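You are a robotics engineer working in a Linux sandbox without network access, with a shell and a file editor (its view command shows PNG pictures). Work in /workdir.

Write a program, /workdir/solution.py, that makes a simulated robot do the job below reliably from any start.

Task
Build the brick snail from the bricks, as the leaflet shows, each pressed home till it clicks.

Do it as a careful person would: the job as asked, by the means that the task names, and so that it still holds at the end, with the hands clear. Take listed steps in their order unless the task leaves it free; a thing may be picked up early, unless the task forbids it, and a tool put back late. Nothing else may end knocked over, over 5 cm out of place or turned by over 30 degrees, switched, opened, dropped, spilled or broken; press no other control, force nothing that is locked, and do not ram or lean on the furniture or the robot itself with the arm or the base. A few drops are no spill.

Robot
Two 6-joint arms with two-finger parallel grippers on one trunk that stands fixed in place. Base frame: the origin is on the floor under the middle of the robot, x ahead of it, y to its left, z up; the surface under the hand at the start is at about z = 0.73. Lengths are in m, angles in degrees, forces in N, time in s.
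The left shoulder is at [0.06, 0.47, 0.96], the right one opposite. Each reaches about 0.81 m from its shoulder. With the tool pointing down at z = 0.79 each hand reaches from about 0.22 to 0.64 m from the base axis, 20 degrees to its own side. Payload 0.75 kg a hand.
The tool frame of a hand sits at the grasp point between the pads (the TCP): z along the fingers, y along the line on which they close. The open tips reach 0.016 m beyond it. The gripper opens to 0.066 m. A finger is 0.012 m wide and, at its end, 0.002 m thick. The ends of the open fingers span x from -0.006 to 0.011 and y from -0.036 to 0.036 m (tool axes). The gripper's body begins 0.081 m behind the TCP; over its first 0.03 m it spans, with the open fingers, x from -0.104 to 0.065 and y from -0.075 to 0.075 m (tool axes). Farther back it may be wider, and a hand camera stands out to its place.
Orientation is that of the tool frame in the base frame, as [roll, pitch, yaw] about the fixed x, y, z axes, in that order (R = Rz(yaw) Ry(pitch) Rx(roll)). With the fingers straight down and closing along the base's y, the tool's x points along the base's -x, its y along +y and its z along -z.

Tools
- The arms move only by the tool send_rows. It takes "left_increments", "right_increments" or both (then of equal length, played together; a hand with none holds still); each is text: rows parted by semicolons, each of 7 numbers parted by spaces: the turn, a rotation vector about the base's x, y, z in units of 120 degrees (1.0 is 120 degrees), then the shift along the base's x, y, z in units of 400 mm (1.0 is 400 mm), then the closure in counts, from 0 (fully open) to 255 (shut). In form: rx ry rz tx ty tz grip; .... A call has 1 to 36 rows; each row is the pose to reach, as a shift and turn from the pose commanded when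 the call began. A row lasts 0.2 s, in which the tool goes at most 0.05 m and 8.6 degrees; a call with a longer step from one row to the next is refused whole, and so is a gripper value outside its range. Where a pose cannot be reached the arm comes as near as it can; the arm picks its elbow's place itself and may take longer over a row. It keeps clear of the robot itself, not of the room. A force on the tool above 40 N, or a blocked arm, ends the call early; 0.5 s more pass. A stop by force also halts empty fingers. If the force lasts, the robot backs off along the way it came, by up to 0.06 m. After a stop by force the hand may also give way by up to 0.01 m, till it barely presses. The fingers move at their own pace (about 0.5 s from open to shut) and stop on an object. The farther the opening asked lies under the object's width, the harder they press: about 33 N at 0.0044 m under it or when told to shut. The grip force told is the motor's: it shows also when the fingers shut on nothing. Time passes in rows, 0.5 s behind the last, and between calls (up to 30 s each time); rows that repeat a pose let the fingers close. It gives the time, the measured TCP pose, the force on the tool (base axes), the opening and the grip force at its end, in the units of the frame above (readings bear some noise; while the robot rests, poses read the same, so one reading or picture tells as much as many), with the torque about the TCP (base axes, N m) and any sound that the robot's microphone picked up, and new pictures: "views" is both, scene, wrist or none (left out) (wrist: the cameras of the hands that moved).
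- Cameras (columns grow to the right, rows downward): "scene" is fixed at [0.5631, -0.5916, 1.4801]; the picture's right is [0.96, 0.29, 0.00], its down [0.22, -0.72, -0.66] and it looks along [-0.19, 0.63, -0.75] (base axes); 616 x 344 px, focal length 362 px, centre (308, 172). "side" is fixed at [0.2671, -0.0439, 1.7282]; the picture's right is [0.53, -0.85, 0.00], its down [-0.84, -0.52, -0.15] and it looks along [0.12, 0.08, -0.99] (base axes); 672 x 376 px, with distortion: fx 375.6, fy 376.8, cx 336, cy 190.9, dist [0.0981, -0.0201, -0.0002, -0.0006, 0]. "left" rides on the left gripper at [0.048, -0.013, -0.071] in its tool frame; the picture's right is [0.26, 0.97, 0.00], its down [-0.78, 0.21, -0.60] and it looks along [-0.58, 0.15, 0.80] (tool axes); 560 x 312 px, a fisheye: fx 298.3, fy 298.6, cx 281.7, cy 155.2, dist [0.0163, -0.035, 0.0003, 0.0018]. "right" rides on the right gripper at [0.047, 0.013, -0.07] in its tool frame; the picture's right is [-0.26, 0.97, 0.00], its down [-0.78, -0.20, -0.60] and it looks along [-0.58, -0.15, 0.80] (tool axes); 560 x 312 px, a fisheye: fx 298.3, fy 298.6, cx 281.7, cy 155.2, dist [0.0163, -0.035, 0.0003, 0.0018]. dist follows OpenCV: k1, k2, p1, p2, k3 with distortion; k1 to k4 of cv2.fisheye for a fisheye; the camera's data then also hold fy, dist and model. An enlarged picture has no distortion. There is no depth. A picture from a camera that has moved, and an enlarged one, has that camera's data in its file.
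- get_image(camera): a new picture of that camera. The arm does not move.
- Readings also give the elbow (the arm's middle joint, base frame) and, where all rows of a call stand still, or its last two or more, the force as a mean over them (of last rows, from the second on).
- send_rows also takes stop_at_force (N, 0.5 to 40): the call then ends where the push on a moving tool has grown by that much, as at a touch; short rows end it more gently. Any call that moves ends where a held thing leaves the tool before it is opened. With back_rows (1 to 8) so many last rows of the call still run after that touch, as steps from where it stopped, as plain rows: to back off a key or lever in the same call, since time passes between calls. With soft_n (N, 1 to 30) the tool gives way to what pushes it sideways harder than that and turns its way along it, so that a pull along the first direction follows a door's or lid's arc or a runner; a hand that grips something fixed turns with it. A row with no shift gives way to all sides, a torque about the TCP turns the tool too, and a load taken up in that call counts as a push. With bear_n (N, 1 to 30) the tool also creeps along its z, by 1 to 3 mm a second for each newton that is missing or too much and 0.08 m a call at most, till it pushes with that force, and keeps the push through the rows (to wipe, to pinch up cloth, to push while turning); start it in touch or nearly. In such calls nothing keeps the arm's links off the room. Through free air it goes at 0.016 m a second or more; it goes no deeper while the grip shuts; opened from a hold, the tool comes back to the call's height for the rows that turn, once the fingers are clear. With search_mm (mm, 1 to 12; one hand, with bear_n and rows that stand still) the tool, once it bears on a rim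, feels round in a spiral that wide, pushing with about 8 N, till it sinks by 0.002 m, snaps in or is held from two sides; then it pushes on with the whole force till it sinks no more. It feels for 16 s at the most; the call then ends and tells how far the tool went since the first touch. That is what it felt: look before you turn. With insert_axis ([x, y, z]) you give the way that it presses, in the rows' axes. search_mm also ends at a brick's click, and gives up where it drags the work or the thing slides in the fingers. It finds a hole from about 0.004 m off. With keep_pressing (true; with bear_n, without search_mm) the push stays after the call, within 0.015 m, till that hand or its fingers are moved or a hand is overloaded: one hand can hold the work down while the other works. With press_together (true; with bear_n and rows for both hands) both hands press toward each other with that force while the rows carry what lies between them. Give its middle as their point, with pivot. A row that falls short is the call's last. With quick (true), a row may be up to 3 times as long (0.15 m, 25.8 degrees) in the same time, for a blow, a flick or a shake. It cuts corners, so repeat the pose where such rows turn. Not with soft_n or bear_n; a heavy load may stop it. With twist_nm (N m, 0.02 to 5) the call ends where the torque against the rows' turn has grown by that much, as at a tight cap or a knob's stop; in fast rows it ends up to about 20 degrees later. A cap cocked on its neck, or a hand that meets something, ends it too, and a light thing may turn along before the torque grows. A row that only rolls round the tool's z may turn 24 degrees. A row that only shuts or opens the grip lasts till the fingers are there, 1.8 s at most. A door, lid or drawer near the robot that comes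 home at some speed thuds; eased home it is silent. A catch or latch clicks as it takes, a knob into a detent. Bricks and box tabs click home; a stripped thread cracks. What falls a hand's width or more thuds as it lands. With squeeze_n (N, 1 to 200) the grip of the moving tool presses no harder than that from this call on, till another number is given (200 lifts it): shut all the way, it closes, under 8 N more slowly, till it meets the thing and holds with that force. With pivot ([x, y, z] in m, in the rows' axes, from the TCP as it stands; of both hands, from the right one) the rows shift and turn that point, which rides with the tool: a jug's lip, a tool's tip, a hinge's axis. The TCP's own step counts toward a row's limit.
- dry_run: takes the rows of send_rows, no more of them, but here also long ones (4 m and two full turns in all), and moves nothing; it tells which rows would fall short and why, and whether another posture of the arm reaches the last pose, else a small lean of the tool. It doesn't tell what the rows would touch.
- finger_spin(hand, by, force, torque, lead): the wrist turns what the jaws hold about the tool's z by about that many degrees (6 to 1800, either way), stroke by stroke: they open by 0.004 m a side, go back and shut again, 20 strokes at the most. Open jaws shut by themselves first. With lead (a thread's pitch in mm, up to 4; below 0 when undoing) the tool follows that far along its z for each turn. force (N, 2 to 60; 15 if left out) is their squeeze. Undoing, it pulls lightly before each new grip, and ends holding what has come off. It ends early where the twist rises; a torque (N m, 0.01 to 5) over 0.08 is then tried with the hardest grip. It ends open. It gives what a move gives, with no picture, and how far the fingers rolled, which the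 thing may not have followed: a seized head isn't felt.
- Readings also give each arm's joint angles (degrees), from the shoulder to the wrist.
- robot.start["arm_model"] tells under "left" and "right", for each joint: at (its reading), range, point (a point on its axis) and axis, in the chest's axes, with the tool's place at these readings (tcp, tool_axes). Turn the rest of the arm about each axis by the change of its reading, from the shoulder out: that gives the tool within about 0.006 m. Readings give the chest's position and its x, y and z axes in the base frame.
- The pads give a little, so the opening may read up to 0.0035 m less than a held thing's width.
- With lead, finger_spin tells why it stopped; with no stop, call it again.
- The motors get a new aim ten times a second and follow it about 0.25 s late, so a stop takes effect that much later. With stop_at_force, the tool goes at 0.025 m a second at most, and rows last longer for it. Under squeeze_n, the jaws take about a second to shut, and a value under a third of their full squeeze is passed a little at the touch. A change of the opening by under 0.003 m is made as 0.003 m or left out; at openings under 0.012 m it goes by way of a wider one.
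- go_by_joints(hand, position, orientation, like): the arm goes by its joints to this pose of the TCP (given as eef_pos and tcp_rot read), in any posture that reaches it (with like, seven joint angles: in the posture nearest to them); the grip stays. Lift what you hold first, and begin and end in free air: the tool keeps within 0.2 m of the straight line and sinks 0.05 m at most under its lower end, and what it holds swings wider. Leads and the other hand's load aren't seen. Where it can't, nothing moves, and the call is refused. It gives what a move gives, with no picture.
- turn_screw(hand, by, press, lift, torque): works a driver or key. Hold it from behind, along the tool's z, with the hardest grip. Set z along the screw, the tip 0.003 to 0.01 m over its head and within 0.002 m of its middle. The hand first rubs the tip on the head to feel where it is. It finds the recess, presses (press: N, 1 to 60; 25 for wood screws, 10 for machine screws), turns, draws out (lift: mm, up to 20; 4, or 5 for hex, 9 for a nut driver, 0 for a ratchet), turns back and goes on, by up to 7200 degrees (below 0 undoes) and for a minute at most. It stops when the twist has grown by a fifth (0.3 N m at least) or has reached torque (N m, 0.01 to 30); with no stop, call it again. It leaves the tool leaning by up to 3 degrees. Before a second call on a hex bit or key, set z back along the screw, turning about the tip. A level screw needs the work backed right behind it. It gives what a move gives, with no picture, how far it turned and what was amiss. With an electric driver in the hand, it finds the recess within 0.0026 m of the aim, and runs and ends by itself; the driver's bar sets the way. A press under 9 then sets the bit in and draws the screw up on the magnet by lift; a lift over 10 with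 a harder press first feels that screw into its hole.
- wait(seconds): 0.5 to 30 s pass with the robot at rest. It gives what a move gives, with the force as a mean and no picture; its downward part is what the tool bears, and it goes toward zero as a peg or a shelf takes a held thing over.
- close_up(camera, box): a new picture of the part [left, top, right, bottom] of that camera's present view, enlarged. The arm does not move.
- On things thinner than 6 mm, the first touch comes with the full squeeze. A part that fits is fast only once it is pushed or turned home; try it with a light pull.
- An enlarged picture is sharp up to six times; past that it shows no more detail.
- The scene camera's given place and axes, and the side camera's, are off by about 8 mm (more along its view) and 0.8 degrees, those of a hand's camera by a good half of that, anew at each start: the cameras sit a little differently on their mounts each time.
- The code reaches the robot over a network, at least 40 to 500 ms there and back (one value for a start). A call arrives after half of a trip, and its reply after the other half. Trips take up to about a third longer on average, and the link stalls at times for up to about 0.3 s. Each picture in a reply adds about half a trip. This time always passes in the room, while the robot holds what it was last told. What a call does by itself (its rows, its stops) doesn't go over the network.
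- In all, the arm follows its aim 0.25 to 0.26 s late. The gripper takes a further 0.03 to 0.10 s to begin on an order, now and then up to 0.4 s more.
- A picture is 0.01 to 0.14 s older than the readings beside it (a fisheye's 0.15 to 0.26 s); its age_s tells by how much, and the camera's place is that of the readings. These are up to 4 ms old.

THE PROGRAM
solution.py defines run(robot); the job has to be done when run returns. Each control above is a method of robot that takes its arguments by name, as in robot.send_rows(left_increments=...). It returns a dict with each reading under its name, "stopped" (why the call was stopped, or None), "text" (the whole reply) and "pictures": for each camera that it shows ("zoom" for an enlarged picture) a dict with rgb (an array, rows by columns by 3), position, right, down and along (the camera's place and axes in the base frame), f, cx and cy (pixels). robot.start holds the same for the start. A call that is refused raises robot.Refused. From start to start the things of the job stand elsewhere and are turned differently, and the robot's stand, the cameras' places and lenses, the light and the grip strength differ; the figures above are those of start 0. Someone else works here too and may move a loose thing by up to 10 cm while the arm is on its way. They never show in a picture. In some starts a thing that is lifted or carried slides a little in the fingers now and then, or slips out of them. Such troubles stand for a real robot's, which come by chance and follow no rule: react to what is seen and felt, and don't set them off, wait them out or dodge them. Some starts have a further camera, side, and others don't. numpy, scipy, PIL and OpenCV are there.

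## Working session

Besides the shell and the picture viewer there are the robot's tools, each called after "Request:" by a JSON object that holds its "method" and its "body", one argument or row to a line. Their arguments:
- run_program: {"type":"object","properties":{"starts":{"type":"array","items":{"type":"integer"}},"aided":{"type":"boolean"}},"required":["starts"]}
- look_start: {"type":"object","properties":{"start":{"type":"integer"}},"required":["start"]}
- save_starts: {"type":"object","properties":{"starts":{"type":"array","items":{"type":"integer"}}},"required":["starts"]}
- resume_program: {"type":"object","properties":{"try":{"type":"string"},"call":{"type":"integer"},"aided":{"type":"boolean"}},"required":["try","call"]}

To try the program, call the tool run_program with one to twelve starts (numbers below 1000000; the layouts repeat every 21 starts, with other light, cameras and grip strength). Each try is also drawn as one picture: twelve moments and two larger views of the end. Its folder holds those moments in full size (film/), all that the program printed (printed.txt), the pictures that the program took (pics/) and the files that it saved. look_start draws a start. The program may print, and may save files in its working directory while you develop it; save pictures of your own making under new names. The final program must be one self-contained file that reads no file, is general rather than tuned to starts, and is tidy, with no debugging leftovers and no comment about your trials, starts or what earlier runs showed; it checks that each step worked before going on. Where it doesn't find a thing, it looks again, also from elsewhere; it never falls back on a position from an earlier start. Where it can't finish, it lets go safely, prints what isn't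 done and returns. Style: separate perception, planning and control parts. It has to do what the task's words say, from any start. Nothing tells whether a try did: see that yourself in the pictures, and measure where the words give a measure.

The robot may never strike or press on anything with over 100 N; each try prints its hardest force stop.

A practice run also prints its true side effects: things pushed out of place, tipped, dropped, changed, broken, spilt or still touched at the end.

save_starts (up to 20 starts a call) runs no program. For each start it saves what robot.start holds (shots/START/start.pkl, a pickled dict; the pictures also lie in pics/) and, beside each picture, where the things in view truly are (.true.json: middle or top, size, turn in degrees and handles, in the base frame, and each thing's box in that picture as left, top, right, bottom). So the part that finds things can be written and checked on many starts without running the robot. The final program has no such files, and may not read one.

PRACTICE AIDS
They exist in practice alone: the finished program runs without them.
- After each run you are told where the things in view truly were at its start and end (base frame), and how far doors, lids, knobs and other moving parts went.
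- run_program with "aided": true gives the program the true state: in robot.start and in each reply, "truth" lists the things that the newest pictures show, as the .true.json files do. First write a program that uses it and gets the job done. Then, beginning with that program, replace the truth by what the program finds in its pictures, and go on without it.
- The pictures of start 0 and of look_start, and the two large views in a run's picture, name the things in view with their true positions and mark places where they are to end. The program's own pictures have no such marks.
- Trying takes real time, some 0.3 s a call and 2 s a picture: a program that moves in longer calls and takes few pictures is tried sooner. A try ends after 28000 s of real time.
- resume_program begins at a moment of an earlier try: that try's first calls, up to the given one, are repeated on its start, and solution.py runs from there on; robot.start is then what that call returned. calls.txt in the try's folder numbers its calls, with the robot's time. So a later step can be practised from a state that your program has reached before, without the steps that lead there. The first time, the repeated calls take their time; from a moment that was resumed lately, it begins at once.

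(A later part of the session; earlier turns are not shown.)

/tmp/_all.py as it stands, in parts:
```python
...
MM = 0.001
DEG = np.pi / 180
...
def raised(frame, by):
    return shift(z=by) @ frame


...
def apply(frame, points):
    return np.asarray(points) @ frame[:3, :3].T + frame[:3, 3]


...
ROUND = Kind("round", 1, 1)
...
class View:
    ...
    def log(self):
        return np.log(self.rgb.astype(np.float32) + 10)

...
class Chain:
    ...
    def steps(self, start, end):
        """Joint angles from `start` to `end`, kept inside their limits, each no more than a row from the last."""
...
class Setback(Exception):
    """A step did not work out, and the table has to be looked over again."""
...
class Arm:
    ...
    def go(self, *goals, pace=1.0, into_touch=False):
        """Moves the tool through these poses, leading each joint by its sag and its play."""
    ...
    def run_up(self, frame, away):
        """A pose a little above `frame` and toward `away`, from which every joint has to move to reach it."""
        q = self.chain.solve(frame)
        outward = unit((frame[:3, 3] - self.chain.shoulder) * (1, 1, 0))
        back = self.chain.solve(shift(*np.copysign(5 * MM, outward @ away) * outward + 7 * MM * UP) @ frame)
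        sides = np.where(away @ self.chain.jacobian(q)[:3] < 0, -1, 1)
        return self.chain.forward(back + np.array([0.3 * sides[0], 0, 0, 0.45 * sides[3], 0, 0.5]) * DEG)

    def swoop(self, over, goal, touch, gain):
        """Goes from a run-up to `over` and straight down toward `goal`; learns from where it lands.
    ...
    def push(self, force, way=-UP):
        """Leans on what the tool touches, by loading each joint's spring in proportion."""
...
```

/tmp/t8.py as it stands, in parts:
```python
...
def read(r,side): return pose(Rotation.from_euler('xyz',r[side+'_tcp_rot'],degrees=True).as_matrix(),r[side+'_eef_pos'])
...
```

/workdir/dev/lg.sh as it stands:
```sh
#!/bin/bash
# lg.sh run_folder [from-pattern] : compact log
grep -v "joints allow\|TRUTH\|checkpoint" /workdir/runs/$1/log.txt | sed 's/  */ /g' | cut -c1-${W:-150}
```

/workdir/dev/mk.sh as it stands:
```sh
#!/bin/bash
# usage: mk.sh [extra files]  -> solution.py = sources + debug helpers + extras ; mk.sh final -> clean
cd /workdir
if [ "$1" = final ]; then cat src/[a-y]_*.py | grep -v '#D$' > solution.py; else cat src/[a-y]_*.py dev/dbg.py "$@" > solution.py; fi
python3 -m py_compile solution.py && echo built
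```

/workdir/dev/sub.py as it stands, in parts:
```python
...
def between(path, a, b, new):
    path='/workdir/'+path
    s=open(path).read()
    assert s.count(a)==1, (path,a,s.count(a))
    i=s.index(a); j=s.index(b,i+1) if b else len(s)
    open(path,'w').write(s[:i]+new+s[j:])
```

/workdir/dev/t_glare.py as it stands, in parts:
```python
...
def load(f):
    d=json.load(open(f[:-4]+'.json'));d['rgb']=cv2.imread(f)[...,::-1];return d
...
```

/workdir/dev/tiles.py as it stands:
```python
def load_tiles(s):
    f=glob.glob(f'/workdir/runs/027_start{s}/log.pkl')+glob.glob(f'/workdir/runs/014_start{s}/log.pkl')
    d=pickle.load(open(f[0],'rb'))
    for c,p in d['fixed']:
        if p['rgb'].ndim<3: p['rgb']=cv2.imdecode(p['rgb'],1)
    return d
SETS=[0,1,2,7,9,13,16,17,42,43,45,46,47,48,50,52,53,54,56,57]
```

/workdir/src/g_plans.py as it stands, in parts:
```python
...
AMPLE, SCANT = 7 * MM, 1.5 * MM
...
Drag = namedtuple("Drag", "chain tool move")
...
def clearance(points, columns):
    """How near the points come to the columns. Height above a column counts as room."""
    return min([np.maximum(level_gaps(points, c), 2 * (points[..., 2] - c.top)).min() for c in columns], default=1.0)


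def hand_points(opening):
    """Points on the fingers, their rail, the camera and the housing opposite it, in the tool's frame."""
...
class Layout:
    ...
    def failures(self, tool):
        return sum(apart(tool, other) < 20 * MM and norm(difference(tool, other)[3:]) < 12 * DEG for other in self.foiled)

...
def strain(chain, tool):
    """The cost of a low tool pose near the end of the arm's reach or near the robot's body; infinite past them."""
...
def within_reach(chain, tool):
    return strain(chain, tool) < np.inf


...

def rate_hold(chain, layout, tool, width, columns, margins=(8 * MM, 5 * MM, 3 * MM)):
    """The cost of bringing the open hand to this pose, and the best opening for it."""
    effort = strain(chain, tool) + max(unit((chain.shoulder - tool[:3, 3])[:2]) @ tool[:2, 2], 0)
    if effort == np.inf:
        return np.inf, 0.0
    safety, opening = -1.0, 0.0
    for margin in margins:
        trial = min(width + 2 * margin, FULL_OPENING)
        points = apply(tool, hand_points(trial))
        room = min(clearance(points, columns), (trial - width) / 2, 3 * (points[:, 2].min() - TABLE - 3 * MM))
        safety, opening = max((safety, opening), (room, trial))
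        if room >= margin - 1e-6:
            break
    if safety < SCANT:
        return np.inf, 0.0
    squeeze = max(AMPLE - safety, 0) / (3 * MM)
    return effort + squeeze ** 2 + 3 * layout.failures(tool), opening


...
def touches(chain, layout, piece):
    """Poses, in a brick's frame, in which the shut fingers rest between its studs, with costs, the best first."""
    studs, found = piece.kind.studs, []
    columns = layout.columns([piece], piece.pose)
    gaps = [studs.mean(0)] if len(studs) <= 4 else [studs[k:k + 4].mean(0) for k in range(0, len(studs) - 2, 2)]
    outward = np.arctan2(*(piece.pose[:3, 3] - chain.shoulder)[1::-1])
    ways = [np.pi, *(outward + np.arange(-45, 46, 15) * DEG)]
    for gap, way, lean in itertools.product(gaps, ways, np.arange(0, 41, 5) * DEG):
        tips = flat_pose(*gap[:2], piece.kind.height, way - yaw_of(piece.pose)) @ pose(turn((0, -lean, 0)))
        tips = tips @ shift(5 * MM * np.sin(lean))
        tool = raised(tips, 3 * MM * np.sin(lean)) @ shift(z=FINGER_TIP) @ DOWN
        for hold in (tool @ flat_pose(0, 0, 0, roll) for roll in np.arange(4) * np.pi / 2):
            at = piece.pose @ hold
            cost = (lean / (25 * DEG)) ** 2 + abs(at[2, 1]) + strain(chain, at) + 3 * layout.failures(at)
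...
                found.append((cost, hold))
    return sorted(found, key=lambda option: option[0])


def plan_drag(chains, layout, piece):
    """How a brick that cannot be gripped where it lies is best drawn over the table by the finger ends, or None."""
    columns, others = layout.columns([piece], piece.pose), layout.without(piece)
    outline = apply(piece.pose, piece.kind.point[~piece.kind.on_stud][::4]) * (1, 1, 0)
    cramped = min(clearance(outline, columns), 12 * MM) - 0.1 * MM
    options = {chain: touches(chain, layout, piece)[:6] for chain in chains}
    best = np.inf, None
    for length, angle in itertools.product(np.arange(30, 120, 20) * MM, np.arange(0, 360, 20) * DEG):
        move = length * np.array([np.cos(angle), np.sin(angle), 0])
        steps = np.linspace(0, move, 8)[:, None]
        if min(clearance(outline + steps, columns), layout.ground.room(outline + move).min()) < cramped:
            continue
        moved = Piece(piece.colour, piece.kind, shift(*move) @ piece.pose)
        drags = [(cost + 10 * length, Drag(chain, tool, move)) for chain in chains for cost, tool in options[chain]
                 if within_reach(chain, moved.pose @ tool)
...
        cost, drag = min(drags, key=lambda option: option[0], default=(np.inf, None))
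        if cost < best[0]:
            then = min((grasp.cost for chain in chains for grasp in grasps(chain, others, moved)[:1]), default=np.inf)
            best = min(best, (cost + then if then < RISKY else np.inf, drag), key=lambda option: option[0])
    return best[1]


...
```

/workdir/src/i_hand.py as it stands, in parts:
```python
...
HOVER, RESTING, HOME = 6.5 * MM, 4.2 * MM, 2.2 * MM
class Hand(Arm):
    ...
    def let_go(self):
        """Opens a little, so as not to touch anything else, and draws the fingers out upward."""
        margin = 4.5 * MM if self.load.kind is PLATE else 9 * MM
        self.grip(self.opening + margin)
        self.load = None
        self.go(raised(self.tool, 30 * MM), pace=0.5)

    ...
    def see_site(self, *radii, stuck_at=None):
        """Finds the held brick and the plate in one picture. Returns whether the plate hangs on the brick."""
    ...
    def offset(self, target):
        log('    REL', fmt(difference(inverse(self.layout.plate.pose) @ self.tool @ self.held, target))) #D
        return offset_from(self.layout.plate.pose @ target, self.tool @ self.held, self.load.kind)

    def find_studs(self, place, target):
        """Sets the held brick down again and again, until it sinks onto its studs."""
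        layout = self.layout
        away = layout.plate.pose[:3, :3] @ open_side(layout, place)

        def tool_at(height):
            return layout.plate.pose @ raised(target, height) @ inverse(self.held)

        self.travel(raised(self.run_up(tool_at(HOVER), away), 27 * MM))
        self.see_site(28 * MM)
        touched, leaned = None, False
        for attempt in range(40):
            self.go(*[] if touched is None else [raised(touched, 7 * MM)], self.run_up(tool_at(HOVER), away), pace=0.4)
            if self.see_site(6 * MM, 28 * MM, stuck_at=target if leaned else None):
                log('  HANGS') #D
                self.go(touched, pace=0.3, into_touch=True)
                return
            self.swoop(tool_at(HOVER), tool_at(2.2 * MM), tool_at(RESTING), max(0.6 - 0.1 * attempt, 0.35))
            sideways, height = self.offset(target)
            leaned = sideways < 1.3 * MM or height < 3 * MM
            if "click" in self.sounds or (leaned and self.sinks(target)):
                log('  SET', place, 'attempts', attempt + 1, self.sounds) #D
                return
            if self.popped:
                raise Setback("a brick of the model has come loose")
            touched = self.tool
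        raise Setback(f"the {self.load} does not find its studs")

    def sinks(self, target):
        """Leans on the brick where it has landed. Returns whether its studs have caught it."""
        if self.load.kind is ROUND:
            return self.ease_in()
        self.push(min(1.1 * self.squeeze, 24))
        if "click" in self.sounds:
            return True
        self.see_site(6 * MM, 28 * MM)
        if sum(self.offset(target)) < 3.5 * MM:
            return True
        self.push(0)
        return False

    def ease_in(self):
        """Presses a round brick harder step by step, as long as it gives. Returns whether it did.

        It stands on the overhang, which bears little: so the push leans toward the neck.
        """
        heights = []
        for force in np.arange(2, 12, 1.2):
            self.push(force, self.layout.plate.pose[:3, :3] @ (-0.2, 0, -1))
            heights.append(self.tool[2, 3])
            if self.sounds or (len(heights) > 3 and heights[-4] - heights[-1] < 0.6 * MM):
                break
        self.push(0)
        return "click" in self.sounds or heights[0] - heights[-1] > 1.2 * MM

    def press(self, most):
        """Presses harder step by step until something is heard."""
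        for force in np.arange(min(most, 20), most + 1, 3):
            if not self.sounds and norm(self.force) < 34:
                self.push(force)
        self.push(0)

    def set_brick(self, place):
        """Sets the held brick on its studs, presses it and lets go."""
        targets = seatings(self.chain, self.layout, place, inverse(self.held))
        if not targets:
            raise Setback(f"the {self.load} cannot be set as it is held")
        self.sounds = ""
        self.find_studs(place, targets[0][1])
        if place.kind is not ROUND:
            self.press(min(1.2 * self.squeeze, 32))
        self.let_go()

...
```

```bash
cd /workdir && cat > /tmp/ed.py <<'E'
from dev.sub import *
f='src/g_plans.py'
sub(f,'''def rate_hold(''','''def cramp(room):
    """The cost of passing things with no more room than this."""
    return (max(AMPLE - room, 0) / (3 * MM)) ** 2 if room >= SCANT else np.inf


def rate_hold(''')
sub(f,'''    if safety < SCANT:
        return np.inf, 0.0
    squeeze = max(AMPLE - safety, 0) / (3 * MM)
    return effort + squeeze ** 2 + 3 * layout.failures(tool), opening''','''    return effort + cramp(safety) + 3 * layout.failures(tool), opening''')
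sub(f,"(outward + np.arange(-45, 46, 15) * DEG)","(outward + np.arange(-40, 41, 10) * DEG)")
sub(f,'''            cost = (lean / (25 * DEG)) ** 2 + abs(at[2, 1]) + strain(chain, at) + 3 * layout.failures(at)
            if cost < np.inf and clearance(apply(at, hand_points(0)), columns) > SCANT:
                found.append((cost, hold))
    return sorted(found, key=lambda option: option[0])''','''            cost = (lean / (25 * DEG)) ** 2 + abs(at[2, 1]) + strain(chain, at) + 3 * layout.failures(at)
            if cost < np.inf:
                found.append((cost + cramp(clearance(apply(at, hand_points(0)), columns)), hold))
    return sorted((option for option in found if option[0] < np.inf), key=lambda option: option[0])''')
sub(f,'''        drags = [(cost + 10 * length, Drag(chain, tool, move)) for chain in chains for cost, tool in options[chain]
                 if within_reach(chain, moved.pose @ tool)
                 and clearance(apply(piece.pose @ tool, hand_points(0)) + steps, columns) > SCANT]
''','''        drags = [(cost + 10 * length + cramp(clearance(apply(piece.pose @ tool, hand_points(0)) + steps[1:], columns)),
                  Drag(chain, tool, move))
                 for chain in chains for cost, tool in options[chain] if within_reach(chain, moved.pose @ tool)]
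''')
f='src/i_hand.py'
between(f,'''        touched, leaned = None, False''','''    def ease_in(self):''','''        touched = None
        for attempt in range(30):
            self.go(*[] if touched is None else [raised(touched, 7 * MM)], self.run_up(tool_at(HOVER), away), pace=0.4)
            if self.see_site(6 * MM, 28 * MM, stuck_at=None if touched is None else target):
                log('  HANGS') #D
                self.go(touched, pace=0.3, into_touch=True)
                return self.press_held()
            self.swoop(tool_at(HOVER), tool_at(2.2 * MM), tool_at(RESTING), max(0.6 - 0.1 * attempt, 0.35))
            sideways, height = self.offset(target)
            if "click" in self.sounds or ((sideways < 1.3 * MM or height < 3 * MM) and self.sinks(target)):
                log('  SET', place, 'attempts', attempt + 1, self.sounds) #D
                return None
            if self.popped:
                raise Setback("a brick of the model has come loose")
            touched = self.tool
        raise Setback(f"the {self.load} does not find its studs")

    def sinks(self, target):
        """Leans on the brick where it has landed. Returns whether its studs have taken it in."""
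        if self.load.kind is ROUND:
            return self.ease_in()
        self.push(min(1.1 * self.squeeze, 24))
        if "click" not in self.sounds:
            self.see_site(6 * MM, 28 * MM)
        if "click" in self.sounds or sum(self.offset(target)) > 3.5 * MM:
            self.push(0)
            return "click" in self.sounds
        self.press_held()
        if "click" not in self.sounds:
            self.see_site(6 * MM, 28 * MM)
        return "click" in self.sounds or self.offset(target)[1] < HOME

    def press_held(self):
        if self.load.kind is ROUND:
            self.ease_in()
        else:
            self.press(min(1.2 * self.squeeze, 32))

''')
sub(f,'''        if place.kind is not ROUND:
            self.press(min(1.2 * self.squeeze, 32))
        self.let_go()''','''        self.push(0)
        self.let_go()''')
E
python3 -c "exec(open('/tmp/ed.py').read())" && (python3 dev/simplan.py 0 1 42 > /tmp/a.txt & python3 dev/simplan.py 43 56 50 52 > /tmp/b.txt; wait; cat /tmp/a.txt /tmp/b.txt)
```

```text
0 0 R [-75. -45.  15.] R0.1@0 plate274 . L0.5@14 . . L0.4@14 . . L0.4@14 . DRAGR[-69. -58.]@25 . . L0.0@0 . . L0.2@4 . L2.4@35 . L0.9@19 . L0.2@10 . 10s
1 1 R [ -30. -150.    0.] R0.2@0 R0.4@4 plate224 . DRAGR[-90.   0.]@40 R1.7@30 . R2.8@30 . L0.1@4 . . L0.1@4 . . . . R0.4@14 . DRAGL[-84. -71.]@25 L0.4@14 . . L0.3@10 . L0.1@4 . 16s
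42 0 R [-60. -60.  15.] R0.1@0 plate270 R3.0@10 . L0.5@14 . . L0.4@14 . . L0.4@14 . DRAGR[-55. -95.]@30 . . L0.1@0 . . L0.0@0 . L2.5@35 . L1.0@19 . L0.2@10 . 12s
43 1 R [ -30. -135.    0.] R0.2@0 R0.4@4 plate230 . DRAGR[-45. -78.]@40 R1.8@30 . R2.5@30 . L0.2@4 . . L0.1@4 . . . . R0.4@14 . DRAGL[-45. -78.]@30 L1.2@25 . . L0.4@14 . L0.0@4 . 13s
56 14 L [0. 0. 0.] . R0.1@4 . R0.1@4 . . R0.1@4 . . R0.1@4 . . L0.9@19 . R0.0@0 . DRAGR[ -19. -108.]@25 R0.3@10 . R0.5@14 . L0.4@14 . L2.5@35 . 14s
50 8 R [0. 0. 0.] . . (1.7) L0.1@4 . . R0.9@14 . . . . R1.5@25 . L2.9@10 . L1.7@30 . . L0.5@14 . 8s
52 10 R [0. 0. 0.] . R3.6@40 . . L0.1@0 . . R1.9@30 . . . (2.5) L0.1@0 . L0.2@0 . L0.1@0 . L0.1@0 . L0.0@0 . 10s
```

```bash
cd /workdir && dev/mk.sh
```

```text
built
```

Request:
{"method": "run_program", "body": {
  "starts": [0,1,2,5,7,8,9,12]
}}

```text
start 0: the program ran to its end; ended at 1288 s after 685 calls; force stops 0; side effects: none; picture: runs/033_start0/film.png
truly, at the start (base frame, m): green base plate middle [0.526, -0.086, 0.735], turned -90.0 degrees; yellow two-by-two sloped brick middle [0.374, -0.221, 0.742], turned 52.0 degrees; yellow two-by-four brick middle [0.514, 0.12, 0.742], turned 5.0 degrees; yellow two-by-four brick middle [0.453, -0.264, 0.742], turned 176.0 degrees; red two-by-three brick middle [0.534, 0.247, 0.742], turned 137.0 degrees; white two-by-three brick middle [0.438, -0.324, 0.742], turned -167.0 degrees; yellow two-by-two brick middle [0.401, 0.247, 0.742], turned -29.0 degrees; white two-by-two brick middle [0.35, -0.019, 0.742], turned 149.0 degrees; blue two-by-four brick middle [0.63, -0.118, 0.742], turned 132.0 degrees; red two-by-two sloped brick middle [0.42, 0.108, 0.742], turned -55.0 degrees; white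 two-by-two brick middle [0.401, -0.11, 0.742], turned -165.0 degrees; red two-by-two sloped brick middle [0.444, 0.343, 0.742], turned 46.0 degrees; yellow two-by-three brick middle [0.704, 0.254, 0.742], turned 5.0 degrees; black round brick middle [0.606, 0.13, 0.742], turned 20.0 degrees; black round brick middle [0.478, 0.046, 0.742], turned 173.0 degrees; sticker middle [0.481, 0.425, 0.805], turned -90.0 degrees
truly, at the end (base frame, m): green base plate middle [0.448, -0.154, 0.735], turned -74.0 degrees; yellow two-by-two sloped brick middle [0.431, -0.093, 0.748], turned 105.0 degrees; yellow two-by-four brick middle [0.444, -0.139, 0.748], turned -74.0 degrees; yellow two-by-four brick middle [0.461, -0.201, 0.748], turned -74.0 degrees; red two-by-three brick middle [0.437, -0.116, 0.767], turned 106.0 degrees; white two-by-three brick middle [0.45, -0.162, 0.767], turned -74.0 degrees; yellow two-by-two brick middle [0.465, -0.216, 0.767], turned 16.0 degrees; white two-by-two brick middle [0.435, -0.108, 0.786], turned -164.0 degrees; blue two-by-four brick middle [0.448, -0.154, 0.786], turned -74.0 degrees; red two-by-two sloped brick middle [0.435, -0.108, 0.806], turned 106.0 degrees; white two-by-two brick middle [0.443, -0.139, 0.806], turned -75.0 degrees; red two-by-two sloped brick middle [0.452, -0.17, 0.806], turned -74.0 degrees; yellow two-by-three brick middle [0.467, -0.224, 0.786], turned -75.0 degrees; black round brick middle [0.479, -0.237, 0.806], turned -40.0 degrees; black round brick middle [0.463, -0.241, 0.806], turned 103.0 degrees; sticker middle [0.481, 0.425, 0.805], turned -90.0 degrees
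truly, parts that move: gift box front wall turns from 90 (shut) to 0 (open) degrees: 0 at the start, 0 to 0 on the way, 0 at the end
The snail is built; every brick clicked and was seen in its place.

start 1: the program ran to its end; ended at 1233 s after 773 calls; force stops 0; side effects: none; picture: runs/033_start1/film.png
truly, at the start (base frame, m): green base plate middle [0.568, -0.123, 0.735], turned 92.0 degrees; yellow two-by-two sloped brick middle [0.662, -0.291, 0.742], turned 77.0 degrees; yellow two-by-four brick middle [0.668, -0.082, 0.742], turned -105.0 degrees; yellow two-by-four brick middle [0.43, -0.187, 0.742], turned 171.0 degrees; red two-by-three brick middle [0.489, 0.082, 0.742], turned -102.0 degrees; white two-by-three brick middle [0.362, -0.398, 0.742], turned -130.0 degrees; yellow two-by-two brick middle [0.405, 0.152, 0.742], turned -26.0 degrees; white two-by-two brick middle [0.466, -0.08, 0.742], turned 76.0 degrees; blue two-by-four brick middle [0.504, -0.38, 0.742], turned -96.0 degrees; red two-by-two sloped brick middle [0.593, -0.261, 0.742], turned 100.0 degrees; white two-by-two brick middle [0.66, -0.364, 0.742], turned 121.0 degrees; red two-by-two sloped brick middle [0.676, 0.225, 0.742], turned -43.0 degrees; yellow two-by-three brick middle [0.394, -0.093, 0.742], turned 119.0 degrees; black round brick middle [0.526, 0.19, 0.742], turned 80.0 degrees; black round brick middle [0.466, 0.019, 0.742], turned -179.0 degrees
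truly, at the end (base frame, m): green base plate middle [0.517, -0.274, 0.735], turned 90.0 degrees; yellow two-by-two sloped brick middle [0.517, -0.21, 0.748], turned 90.0 degrees; yellow two-by-four brick middle [0.517, -0.258, 0.748], turned -90.0 degrees; yellow two-by-four brick middle [0.516, -0.322, 0.748], turned -90.0 degrees; red two-by-three brick middle [0.517, -0.234, 0.767], turned -90.0 degrees; white two-by-three brick middle [0.517, -0.282, 0.767], turned -90.0 degrees; yellow two-by-two brick middle [0.516, -0.338, 0.767], turned 0.0 degrees; white two-by-two brick middle [0.517, -0.226, 0.787], turned 90.0 degrees; blue two-by-four brick middle [0.516, -0.274, 0.787], turned -90.0 degrees; red two-by-two sloped brick middle [0.517, -0.226, 0.806], turned 90.0 degrees; white two-by-two brick middle [0.517, -0.258, 0.806], turned 180.0 degrees; red two-by-two sloped brick middle [0.516, -0.29, 0.806], turned -90.0 degrees; yellow two-by-three brick middle [0.516, -0.346, 0.787], turned 90.0 degrees; black round brick middle [0.524, -0.363, 0.806], turned -27.0 degrees; black round brick middle [0.508, -0.362, 0.806], turned 93.0 degrees; gift box right front ear middle [0.377, 0.52, 0.731], turned to -0.0 degrees (shut 90.0, open 0.0)
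truly, parts that move: gift box right front ear turns from 90 (shut) to 0 (open) degrees: -0 at the start, -0 to -0 on the way, -0 at the end; gift box front wall turns from 90 (shut) to 0 (open) degrees: 0 at the start, 0 to 0 on the way, 0 at the end
The snail is built; every brick clicked and was seen in its place.

start 2: the program ran to its end; ended at 899 s after 575 calls; force stops 0; side effects: none; picture: runs/033_start2/film.png
truly, at the start (base frame, m): green base plate middle [0.506, -0.18, 0.735], turned -179.0 degrees; yellow two-by-two sloped brick middle [0.336, -0.029, 0.742], turned 118.0 degrees; yellow two-by-four brick middle [0.489, 0.13, 0.742], turned 43.0 degrees; yellow two-by-four brick middle [0.357, -0.214, 0.742], turned 174.0 degrees; red two-by-three brick middle [0.456, -0.067, 0.742], turned -32.0 degrees; white two-by-three brick middle [0.363, -0.354, 0.742], turned 89.0 degrees; yellow two-by-two brick middle [0.327, 0.205, 0.742], turned 167.0 degrees; white two-by-two brick middle [0.625, 0.14, 0.742], turned -104.0 degrees; blue two-by-four brick middle [0.491, -0.399, 0.742], turned -163.0 degrees; red two-by-two sloped brick middle [0.577, -0.295, 0.742], turned 103.0 degrees; white two-by-two brick middle [0.446, -0.335, 0.742], turned 65.0 degrees; red two-by-two sloped brick middle [0.417, 0.032, 0.742], turned 161.0 degrees; yellow two-by-three brick middle [0.329, 0.055, 0.742], turned 88.0 degrees; black round brick middle [0.49, 0.216, 0.742], turned 34.0 degrees; black round brick middle [0.542, -0.096, 0.742], turned -21.0 degrees; brick snail leaflet middle [0.754, -0.163, 0.863], turned -93.0 degrees
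truly, at the end (base frame, m): green base plate middle [0.461, -0.226, 0.735], turned -177.0 degrees; yellow two-by-two sloped brick middle [0.524, -0.222, 0.748], turned 3.0 degrees; yellow two-by-four brick middle [0.476, -0.225, 0.748], turned -177.0 degrees; yellow two-by-four brick middle [0.413, -0.228, 0.748], turned -177.0 degrees; red two-by-three brick middle [0.5, -0.224, 0.767], turned 3.0 degrees; white two-by-three brick middle [0.452, -0.226, 0.767], turned 3.0 degrees; yellow two-by-two brick middle [0.397, -0.229, 0.767], turned 93.0 degrees; white two-by-two brick middle [0.476, -0.225, 0.806], turned -177.0 degrees; blue two-by-four brick middle [0.46, -0.226, 0.787], turned -177.0 degrees; red two-by-two sloped brick middle [0.508, -0.223, 0.806], turned 3.0 degrees; white two-by-two brick middle [0.508, -0.223, 0.787], turned 3.0 degrees; red two-by-two sloped brick middle [0.444, -0.227, 0.806], turned -177.0 degrees; yellow two-by-three brick middle [0.389, -0.23, 0.786], turned 3.0 degrees; black round brick middle [0.373, -0.239, 0.806], turned 80.0 degrees; black round brick middle [0.372, -0.223, 0.806], turned 40.0 degrees; sticker middle [0.481, 0.325, 0.805], turned -90.0 degrees
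truly, parts that move: gift box front wall turns from 90 (shut) to 0 (open) degrees: 0 at the start, 0 to 0 on the way, 0 at the end; gift box right front ear turns from 90 (shut) to 0 (open) degrees: -0 at the start, -0 to -0 on the way, -0 at the end
The snail is built; every brick clicked and was seen in its place.

start 5: the program ran to its end; ended at 1054 s after 682 calls; force stops 0; side effects: none; picture: runs/033_start5/film.png
truly, at the start (base frame, m): green base plate middle [0.447, -0.08, 0.735], turned 90.0 degrees; yellow two-by-two sloped brick middle [0.416, -0.264, 0.742], turned 160.0 degrees; yellow two-by-four brick middle [0.393, 0.084, 0.742], turned 41.0 degrees; yellow two-by-four brick middle [0.539, -0.129, 0.742], turned -70.0 degrees; red two-by-three brick middle [0.479, 0.137, 0.742], turned 156.0 degrees; white two-by-three brick middle [0.331, -0.015, 0.742], turned 13.0 degrees; yellow two-by-two brick middle [0.294, 0.163, 0.742], turned -163.0 degrees; white two-by-two brick middle [0.579, 0.123, 0.742], turned -103.0 degrees; blue two-by-four brick middle [0.326, -0.181, 0.742], turned 58.0 degrees; red two-by-two sloped brick middle [0.502, -0.229, 0.742], turned -106.0 degrees; white two-by-two brick middle [0.322, -0.261, 0.742], turned 163.0 degrees; red two-by-two sloped brick middle [0.425, 0.204, 0.742], turned -75.0 degrees; yellow two-by-three brick middle [0.351, 0.267, 0.742], turned 55.0 degrees; black round brick middle [0.272, 0.078, 0.742], turned 85.0 degrees; black round brick middle [0.475, 0.046, 0.742], turned -95.0 degrees; sticker middle [0.431, 0.375, 0.805], turned -90.0 degrees
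truly, at the end (base frame, m): green base plate middle [0.409, -0.134, 0.735], turned 89.0 degrees; yellow two-by-two sloped brick middle [0.411, -0.07, 0.748], turned 89.0 degrees; yellow two-by-four brick middle [0.41, -0.118, 0.748], turned 89.0 degrees; yellow two-by-four brick middle [0.408, -0.182, 0.748], turned -91.0 degrees; red two-by-three brick middle [0.41, -0.094, 0.767], turned 88.0 degrees; white two-by-three brick middle [0.409, -0.142, 0.767], turned 89.0 degrees; yellow two-by-two brick middle [0.408, -0.198, 0.767], turned -91.0 degrees; white two-by-two brick middle [0.409, -0.118, 0.806], turned -91.0 degrees; blue two-by-four brick middle [0.409, -0.134, 0.787], turned 89.0 degrees; red two-by-two sloped brick middle [0.41, -0.086, 0.806], turned 89.0 degrees; white two-by-two brick middle [0.41, -0.086, 0.787], turned 178.0 degrees; red two-by-two sloped brick middle [0.409, -0.15, 0.806], turned -91.0 degrees; yellow two-by-three brick middle [0.407, -0.206, 0.786], turned 88.0 degrees; black round brick middle [0.399, -0.222, 0.806], turned 73.0 degrees; black round brick middle [0.415, -0.222, 0.806], turned 156.0 degrees; sticker middle [0.431, 0.375, 0.805], turned -90.0 degrees
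truly, parts that move: gift box front wall turns from 90 (shut) to 0 (open) degrees: 0 at the start, 0 to 0 on the way, 0 at the end
Not sure: the yellow 2x4 brick is set, but was not both heard and seen to go home.

start 7: the program ran to its end; ended at 1322 s after 699 calls; force stops 0; side effects: none; picture: runs/033_start7/film.png
truly, at the start (base frame, m): green base plate middle [0.46, 0.011, 0.735], turned -174.0 degrees; yellow two-by-two sloped brick middle [0.319, -0.123, 0.742], turned -53.0 degrees; yellow two-by-four brick middle [0.521, 0.167, 0.742], turned 74.0 degrees; yellow two-by-four brick middle [0.606, -0.231, 0.742], turned 164.0 degrees; red two-by-three brick middle [0.32, 0.434, 0.742], turned 143.0 degrees; white two-by-three brick middle [0.616, -0.111, 0.742], turned -106.0 degrees; yellow two-by-two brick middle [0.619, 0.196, 0.742], turned 118.0 degrees; white two-by-two brick middle [0.533, 0.343, 0.742], turned 133.0 degrees; blue two-by-four brick middle [0.494, -0.122, 0.742], turned -67.0 degrees; red two-by-two sloped brick middle [0.314, 0.052, 0.742], turned -151.0 degrees; white two-by-two brick middle [0.418, -0.125, 0.742], turned 149.0 degrees; red two-by-two sloped brick middle [0.516, 0.407, 0.742], turned -41.0 degrees; yellow two-by-three brick middle [0.316, 0.155, 0.742], turned -27.0 degrees; black round brick middle [0.737, 0.402, 0.742], turned 57.0 degrees; black round brick middle [0.585, 0.303, 0.742], turned 52.0 degrees; sticker middle [0.481, 0.525, 0.805], turned -90.0 degrees
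truly, at the end (base frame, m): green base plate middle [0.383, 0.095, 0.735], turned -159.0 degrees; yellow two-by-two sloped brick middle [0.443, 0.119, 0.748], turned 21.0 degrees; yellow two-by-four brick middle [0.339, 0.078, 0.748], turned -159.0 degrees; yellow two-by-four brick middle [0.398, 0.101, 0.748], turned 21.0 degrees; red two-by-three brick middle [0.421, 0.11, 0.767], turned -159.0 degrees; white two-by-three brick middle [0.376, 0.093, 0.767], turned 21.0 degrees; yellow two-by-two brick middle [0.324, 0.072, 0.767], turned -159.0 degrees; white two-by-two brick middle [0.428, 0.113, 0.787], turned -159.0 degrees; blue two-by-four brick middle [0.383, 0.096, 0.786], turned 21.0 degrees; red two-by-two sloped brick middle [0.428, 0.113, 0.806], turned 21.0 degrees; white two-by-two brick middle [0.398, 0.101, 0.806], turned -159.0 degrees; red two-by-two sloped brick middle [0.368, 0.09, 0.806], turned -159.0 degrees; yellow two-by-three brick middle [0.316, 0.069, 0.787], turned 21.0 degrees; black round brick middle [0.304, 0.056, 0.806], turned 5.0 degrees; black round brick middle [0.298, 0.071, 0.806], turned 9.0 degrees; sticker middle [0.481, 0.525, 0.805], turned -90.0 degrees
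truly, parts that move: gift box right front ear turns from 90 (shut) to 0 (open) degrees: -0 at the start, -0 to -0 on the way, -0 at the end
The snail is built; every brick clicked and was seen in its place.

start 8: the program ran to its end; ended at 1010 s after 594 calls; force stops 0; side effects: none; picture: runs/033_start8/film.png
truly, at the start (base frame, m): green base plate middle [0.424, -0.16, 0.735], turned -93.0 degrees; yellow two-by-two sloped brick middle [0.252, -0.399, 0.742], turned -126.0 degrees; yellow two-by-four brick middle [0.259, -0.186, 0.742], turned 82.0 degrees; yellow two-by-four brick middle [0.533, -0.301, 0.742], turned -61.0 degrees; red two-by-three brick middle [0.405, 0.122, 0.742], turned 34.0 degrees; white two-by-three brick middle [0.37, -0.43, 0.742], turned -36.0 degrees; yellow two-by-two brick middle [0.528, -0.066, 0.742], turned 86.0 degrees; white two-by-two brick middle [0.544, -0.009, 0.742], turned -36.0 degrees; blue two-by-four brick middle [0.293, -0.289, 0.742], turned 147.0 degrees; red two-by-two sloped brick middle [0.289, -0.09, 0.742], turned -73.0 degrees; white two-by-two brick middle [0.323, -0.214, 0.742], turned -65.0 degrees; red two-by-two sloped brick middle [0.246, -0.026, 0.742], turned 92.0 degrees; yellow two-by-three brick middle [0.614, 0.107, 0.742], turned 37.0 degrees; black round brick middle [0.272, 0.055, 0.742], turned -81.0 degrees; black round brick middle [0.541, 0.083, 0.742], turned -65.0 degrees; sticker middle [0.381, 0.275, 0.805], turned -90.0 degrees
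truly, at the end (base frame, m): green base plate middle [0.405, -0.17, 0.735], turned -94.0 degrees; yellow two-by-two sloped brick middle [0.409, -0.107, 0.748], turned 86.0 degrees; yellow two-by-four brick middle [0.406, -0.154, 0.748], turned 86.0 degrees; yellow two-by-four brick middle [0.401, -0.218, 0.748], turned 86.0 degrees; red two-by-three brick middle [0.407, -0.131, 0.767], turned 86.0 degrees; white two-by-three brick middle [0.404, -0.178, 0.767], turned 86.0 degrees; yellow two-by-two brick middle [0.4, -0.234, 0.767], turned 86.0 degrees; white two-by-two brick middle [0.406, -0.155, 0.806], turned -4.0 degrees; blue two-by-four brick middle [0.405, -0.17, 0.787], turned -94.0 degrees; red two-by-two sloped brick middle [0.408, -0.123, 0.806], turned 86.0 degrees; white two-by-two brick middle [0.408, -0.123, 0.787], turned -4.0 degrees; red two-by-two sloped brick middle [0.404, -0.186, 0.806], turned -94.0 degrees; yellow two-by-three brick middle [0.4, -0.242, 0.786], turned 86.0 degrees; black round brick middle [0.39, -0.258, 0.806], turned -155.0 degrees; black round brick middle [0.406, -0.259, 0.806], turned -159.0 degrees; sticker middle [0.381, 0.275, 0.805], turned -90.0 degrees
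truly, parts that move: gift box left front ear turns from 90 (shut) to 0 (open) degrees: -0 at the start, -0 to -0 on the way, -0 at the end
Setback with the red 2x3 brick: the red 2x3 brick is not where it was seen.
The snail is built; every brick clicked and was seen in its place.

start 9: the program ran to its end; ended at 912 s after 598 calls; force stops 0; side effects: none; picture: runs/033_start9/film.png
truly, at the start (base frame, m): green base plate middle [0.491, 0.038, 0.735], turned 164.0 degrees; yellow two-by-two sloped brick middle [0.328, 0.11, 0.742], turned -66.0 degrees; yellow two-by-four brick middle [0.406, 0.21, 0.742], turned -171.0 degrees; yellow two-by-four brick middle [0.56, -0.16, 0.742], turned -83.0 degrees; red two-by-three brick middle [0.446, -0.164, 0.742], turned 129.0 degrees; white two-by-three brick middle [0.329, -0.237, 0.742], turned 76.0 degrees; yellow two-by-two brick middle [0.39, 0.348, 0.742], turned 86.0 degrees; white two-by-two brick middle [0.316, 0.285, 0.742], turned 132.0 degrees; blue two-by-four brick middle [0.446, -0.332, 0.742], turned 7.0 degrees; red two-by-two sloped brick middle [0.373, -0.096, 0.742], turned -90.0 degrees; white two-by-two brick middle [0.569, -0.277, 0.742], turned -33.0 degrees; red two-by-two sloped brick middle [0.578, 0.162, 0.742], turned -3.0 degrees; yellow two-by-three brick middle [0.332, 0.205, 0.742], turned -179.0 degrees; black round brick middle [0.625, 0.3, 0.742], turned 143.0 degrees; black round brick middle [0.324, 0.043, 0.742], turned -162.0 degrees; sticker middle [0.481, 0.425, 0.805], turned -90.0 degrees
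truly, at the end (base frame, m): green base plate middle [0.392, 0.124, 0.735], turned 163.0 degrees; yellow two-by-two sloped brick middle [0.453, 0.106, 0.748], turned -17.0 degrees; yellow two-by-four brick middle [0.346, 0.138, 0.748], turned 163.0 degrees; yellow two-by-four brick middle [0.407, 0.12, 0.748], turned -17.0 degrees; red two-by-three brick middle [0.43, 0.113, 0.767], turned 163.0 degrees; white two-by-three brick middle [0.384, 0.126, 0.767], turned 163.0 degrees; yellow two-by-two brick middle [0.33, 0.142, 0.767], turned 73.0 degrees; white two-by-two brick middle [0.438, 0.11, 0.787], turned 163.0 degrees; blue two-by-four brick middle [0.392, 0.124, 0.787], turned 163.0 degrees; red two-by-two sloped brick middle [0.376, 0.129, 0.806], turned 163.0 degrees; white two-by-two brick middle [0.407, 0.12, 0.806], turned -17.0 degrees; red two-by-two sloped brick middle [0.438, 0.11, 0.806], turned -17.0 degrees; yellow two-by-three brick middle [0.323, 0.145, 0.786], turned 163.0 degrees; black round brick middle [0.305, 0.142, 0.806], turned 57.0 degrees; black round brick middle [0.31, 0.157, 0.806], turned 149.0 degrees; sticker middle [0.481, 0.425, 0.805], turned -90.0 degrees
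truly, parts that move: gift box front wall turns from 90 (shut) to 0 (open) degrees: 0 at the start, 0 to 0 on the way, 0 at the end
The snail is built; every brick clicked and was seen in its place.

start 12: the program ran to its end; ended at 1077 s after 666 calls; force stops 0; side effects: none; picture: runs/033_start12/film.png
truly, at the start (base frame, m): green base plate middle [0.401, 0.106, 0.735], turned -69.0 degrees; yellow two-by-two sloped brick middle [0.336, -0.122, 0.742], turned 124.0 degrees; yellow two-by-four brick middle [0.363, 0.335, 0.742], turned 91.0 degrees; yellow two-by-four brick middle [0.324, -0.196, 0.742], turned -109.0 degrees; red two-by-three brick middle [0.264, 0.286, 0.742], turned -26.0 degrees; white two-by-three brick middle [0.647, -0.234, 0.742], turned -59.0 degrees; yellow two-by-two brick middle [0.281, 0.355, 0.742], turned -135.0 degrees; white two-by-two brick middle [0.543, 0.056, 0.742], turned 102.0 degrees; blue two-by-four brick middle [0.513, -0.14, 0.742], turned 126.0 degrees; red two-by-two sloped brick middle [0.531, -0.237, 0.742], turned -58.0 degrees; white two-by-two brick middle [0.27, -0.273, 0.742], turned -70.0 degrees; red two-by-two sloped brick middle [0.276, 0.12, 0.742], turned -75.0 degrees; yellow two-by-three brick middle [0.511, 0.27, 0.742], turned 22.0 degrees; black round brick middle [0.575, 0.186, 0.742], turned 137.0 degrees; black round brick middle [0.426, 0.322, 0.742], turned 4.0 degrees; sticker middle [0.431, 0.475, 0.805], turned -90.0 degrees
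truly, at the end (base frame, m): green base plate middle [0.369, 0.136, 0.735], turned -68.0 degrees; yellow two-by-two sloped brick middle [0.393, 0.077, 0.748], turned -68.0 degrees; yellow two-by-four brick middle [0.351, 0.181, 0.748], turned 112.0 degrees; yellow two-by-four brick middle [0.375, 0.122, 0.748], turned -68.0 degrees; red two-by-three brick middle [0.384, 0.099, 0.767], turned -68.0 degrees; white two-by-three brick middle [0.366, 0.144, 0.767], turned -68.0 degrees; yellow two-by-two brick middle [0.345, 0.196, 0.767], turned -158.0 degrees; white two-by-two brick middle [0.387, 0.092, 0.787], turned 112.0 degrees; blue two-by-four brick middle [0.369, 0.136, 0.787], turned 112.0 degrees; red two-by-two sloped brick middle [0.363, 0.151, 0.806], turned 112.0 degrees; white two-by-two brick middle [0.375, 0.122, 0.806], turned -68.0 degrees; red two-by-two sloped brick middle [0.387, 0.092, 0.806], turned -68.0 degrees; yellow two-by-three brick middle [0.342, 0.203, 0.787], turned -68.0 degrees; black round brick middle [0.329, 0.215, 0.806], turned -179.0 degrees; black round brick middle [0.344, 0.221, 0.806], turned 57.0 degrees; sticker middle [0.431, 0.475, 0.805], turned -90.0 degrees
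truly, parts that move: gift box right front ear turns from 90 (shut) to 0 (open) degrees: -0 at the start, -0 to -0 on the way, -0 at the end
The snail is built; every brick clicked and was seen in its place.
```

```bash
cd /workdir; ls; wc -l src/*.py; W=190 dev/lg.sh 033_start5 | grep -n "=====\|SETBACK\|SET \|RELAY\|DRAG\|PICK\|STOP\|HANGS\|TOP\|MEND\|TEXT\|SITE\|BEYOND" | head -60
```

```text
__pycache__
dev
pics
runs
shots
solution.py
src
start0
   108 src/a_geometry.py
   147 src/b_shapes.py
   238 src/c_tracking.py
   116 src/d_hand_eye.py
   281 src/e_finding.py
    73 src/f_kinematics.py
   372 src/g_plans.py
   263 src/h_arm.py
   321 src/i_hand.py
   216 src/k_job.py
  2135 total
14:===== yellow 2x4 brick
15:SITE [ 0.06 -0.47 0.96] [ -30.0 -45.0 0.0 | 0.0 0.0 0.0]
23:RELAY white 2x3 brick [ 0.327 -0.015] left 0.04 0.0636 lean [-0. -0.]
40:SITE [ 0.06 -0.47 0.96] [ -30.0 -45.0 0.0 | 0.0 0.0 0.0]
64:PICK yellow 2x4 brick [ 0.532 -0.126] 1.22 0.0476
90: SET yellow 2x4 brick attempts 1 heard: click
97:===== yellow 2x4 brick
99:RELAY yellow 2x4 brick [0.388 0.086] left 0.51 0.0476 lean [-0.259 0. ]
117:PICK yellow 2x4 brick [ 0.268 -0.1 ] 0.63 0.0476
159: HANGS
186: TOP 
203: TOP 
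220: TOP 
235: TOP 
236:===== yellow 2x2 slope
237:PICK yellow 2x2 slope [ 0.405 -0.264] 0.66 0.0476
279: SET yellow 2x2 slope attempts 3 heard: click
286:===== red 2x3 brick
288:RELAY red 2x3 brick [0.476 0.136] left 0.40 0.0476 lean [-0.259 0. ]
306:PICK red 2x3 brick [ 0.284 -0.1 ] 0.17 0.0476
336: SET red 2x3 brick attempts 2 heard: click, click
343:===== white 2x3 brick
344:PICK white 2x3 brick [ 0.288 -0.01 ] 0.11 0.0476
378: SET white 2x3 brick attempts 2 heard: click
385:===== yellow 2x2 brick
387:RELAY yellow 2x2 brick [0.291 0.163] left 0.05 0.0476 lean [-0. -0.]
405:PICK yellow 2x2 brick [0.285 0.011] 0.17 0.0476
429: SET yellow 2x2 brick attempts 1 heard: click
436:===== blue 2x4 brick
437:PICK blue 2x4 brick [ 0.307 -0.177] 0.11 0.0476
461: SET blue 2x4 brick attempts 1 heard: click
468:===== white 2x2 brick
469:PICK white 2x2 brick [ 0.322 -0.265] 0.16 0.0476
547: SET white 2x2 brick attempts 6 heard: click
554:===== red 2x2 slope
555:PICK red 2x2 slope [ 0.49 -0.241] 1.13 0.0476
591: SET red 2x2 slope attempts 2 heard: click
598:===== white 2x2 brick
600:RELAY white 2x2 brick [0.576 0.122] left 0.69 0.0476 lean [-0. -0.259]
620:PICK white 2x2 brick [ 0.316 -0.005] 0.15 0.0476
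652: SET white 2x2 brick attempts 2 heard: click
659:===== red 2x2 slope
661:RELAY red 2x2 slope [0.43 0.205] left 0.10 0.0476 lean [0. 0.]
679:PICK red 2x2 slope [ 0.317 -0.006] 0.52 0.0476
709: SET red 2x2 slope attempts 2 heard: click
716:===== yellow 2x3 brick
718:RELAY yellow 2x3 brick [0.348 0.267] left 0.01 0.0636 lean [-0. -0.]
736:PICK yellow 2x3 brick [0.285 0.01 ] 0.61 0.0476
768: SET yellow 2x3 brick attempts 2 heard: click
775:===== black round
776:PICK black round [0.268 0.079] 2.01 0.0316
853: SET black round attempts 6 heard: click
860:===== black round
862:RELAY black round [0.469 0.048] left 0.17 0.0316 lean [ 0.123 -0.123]
880:PICK black round [ 0.316 -0.005] 0.10 0.0316
907: SET black round attempts 1 heard: click
```

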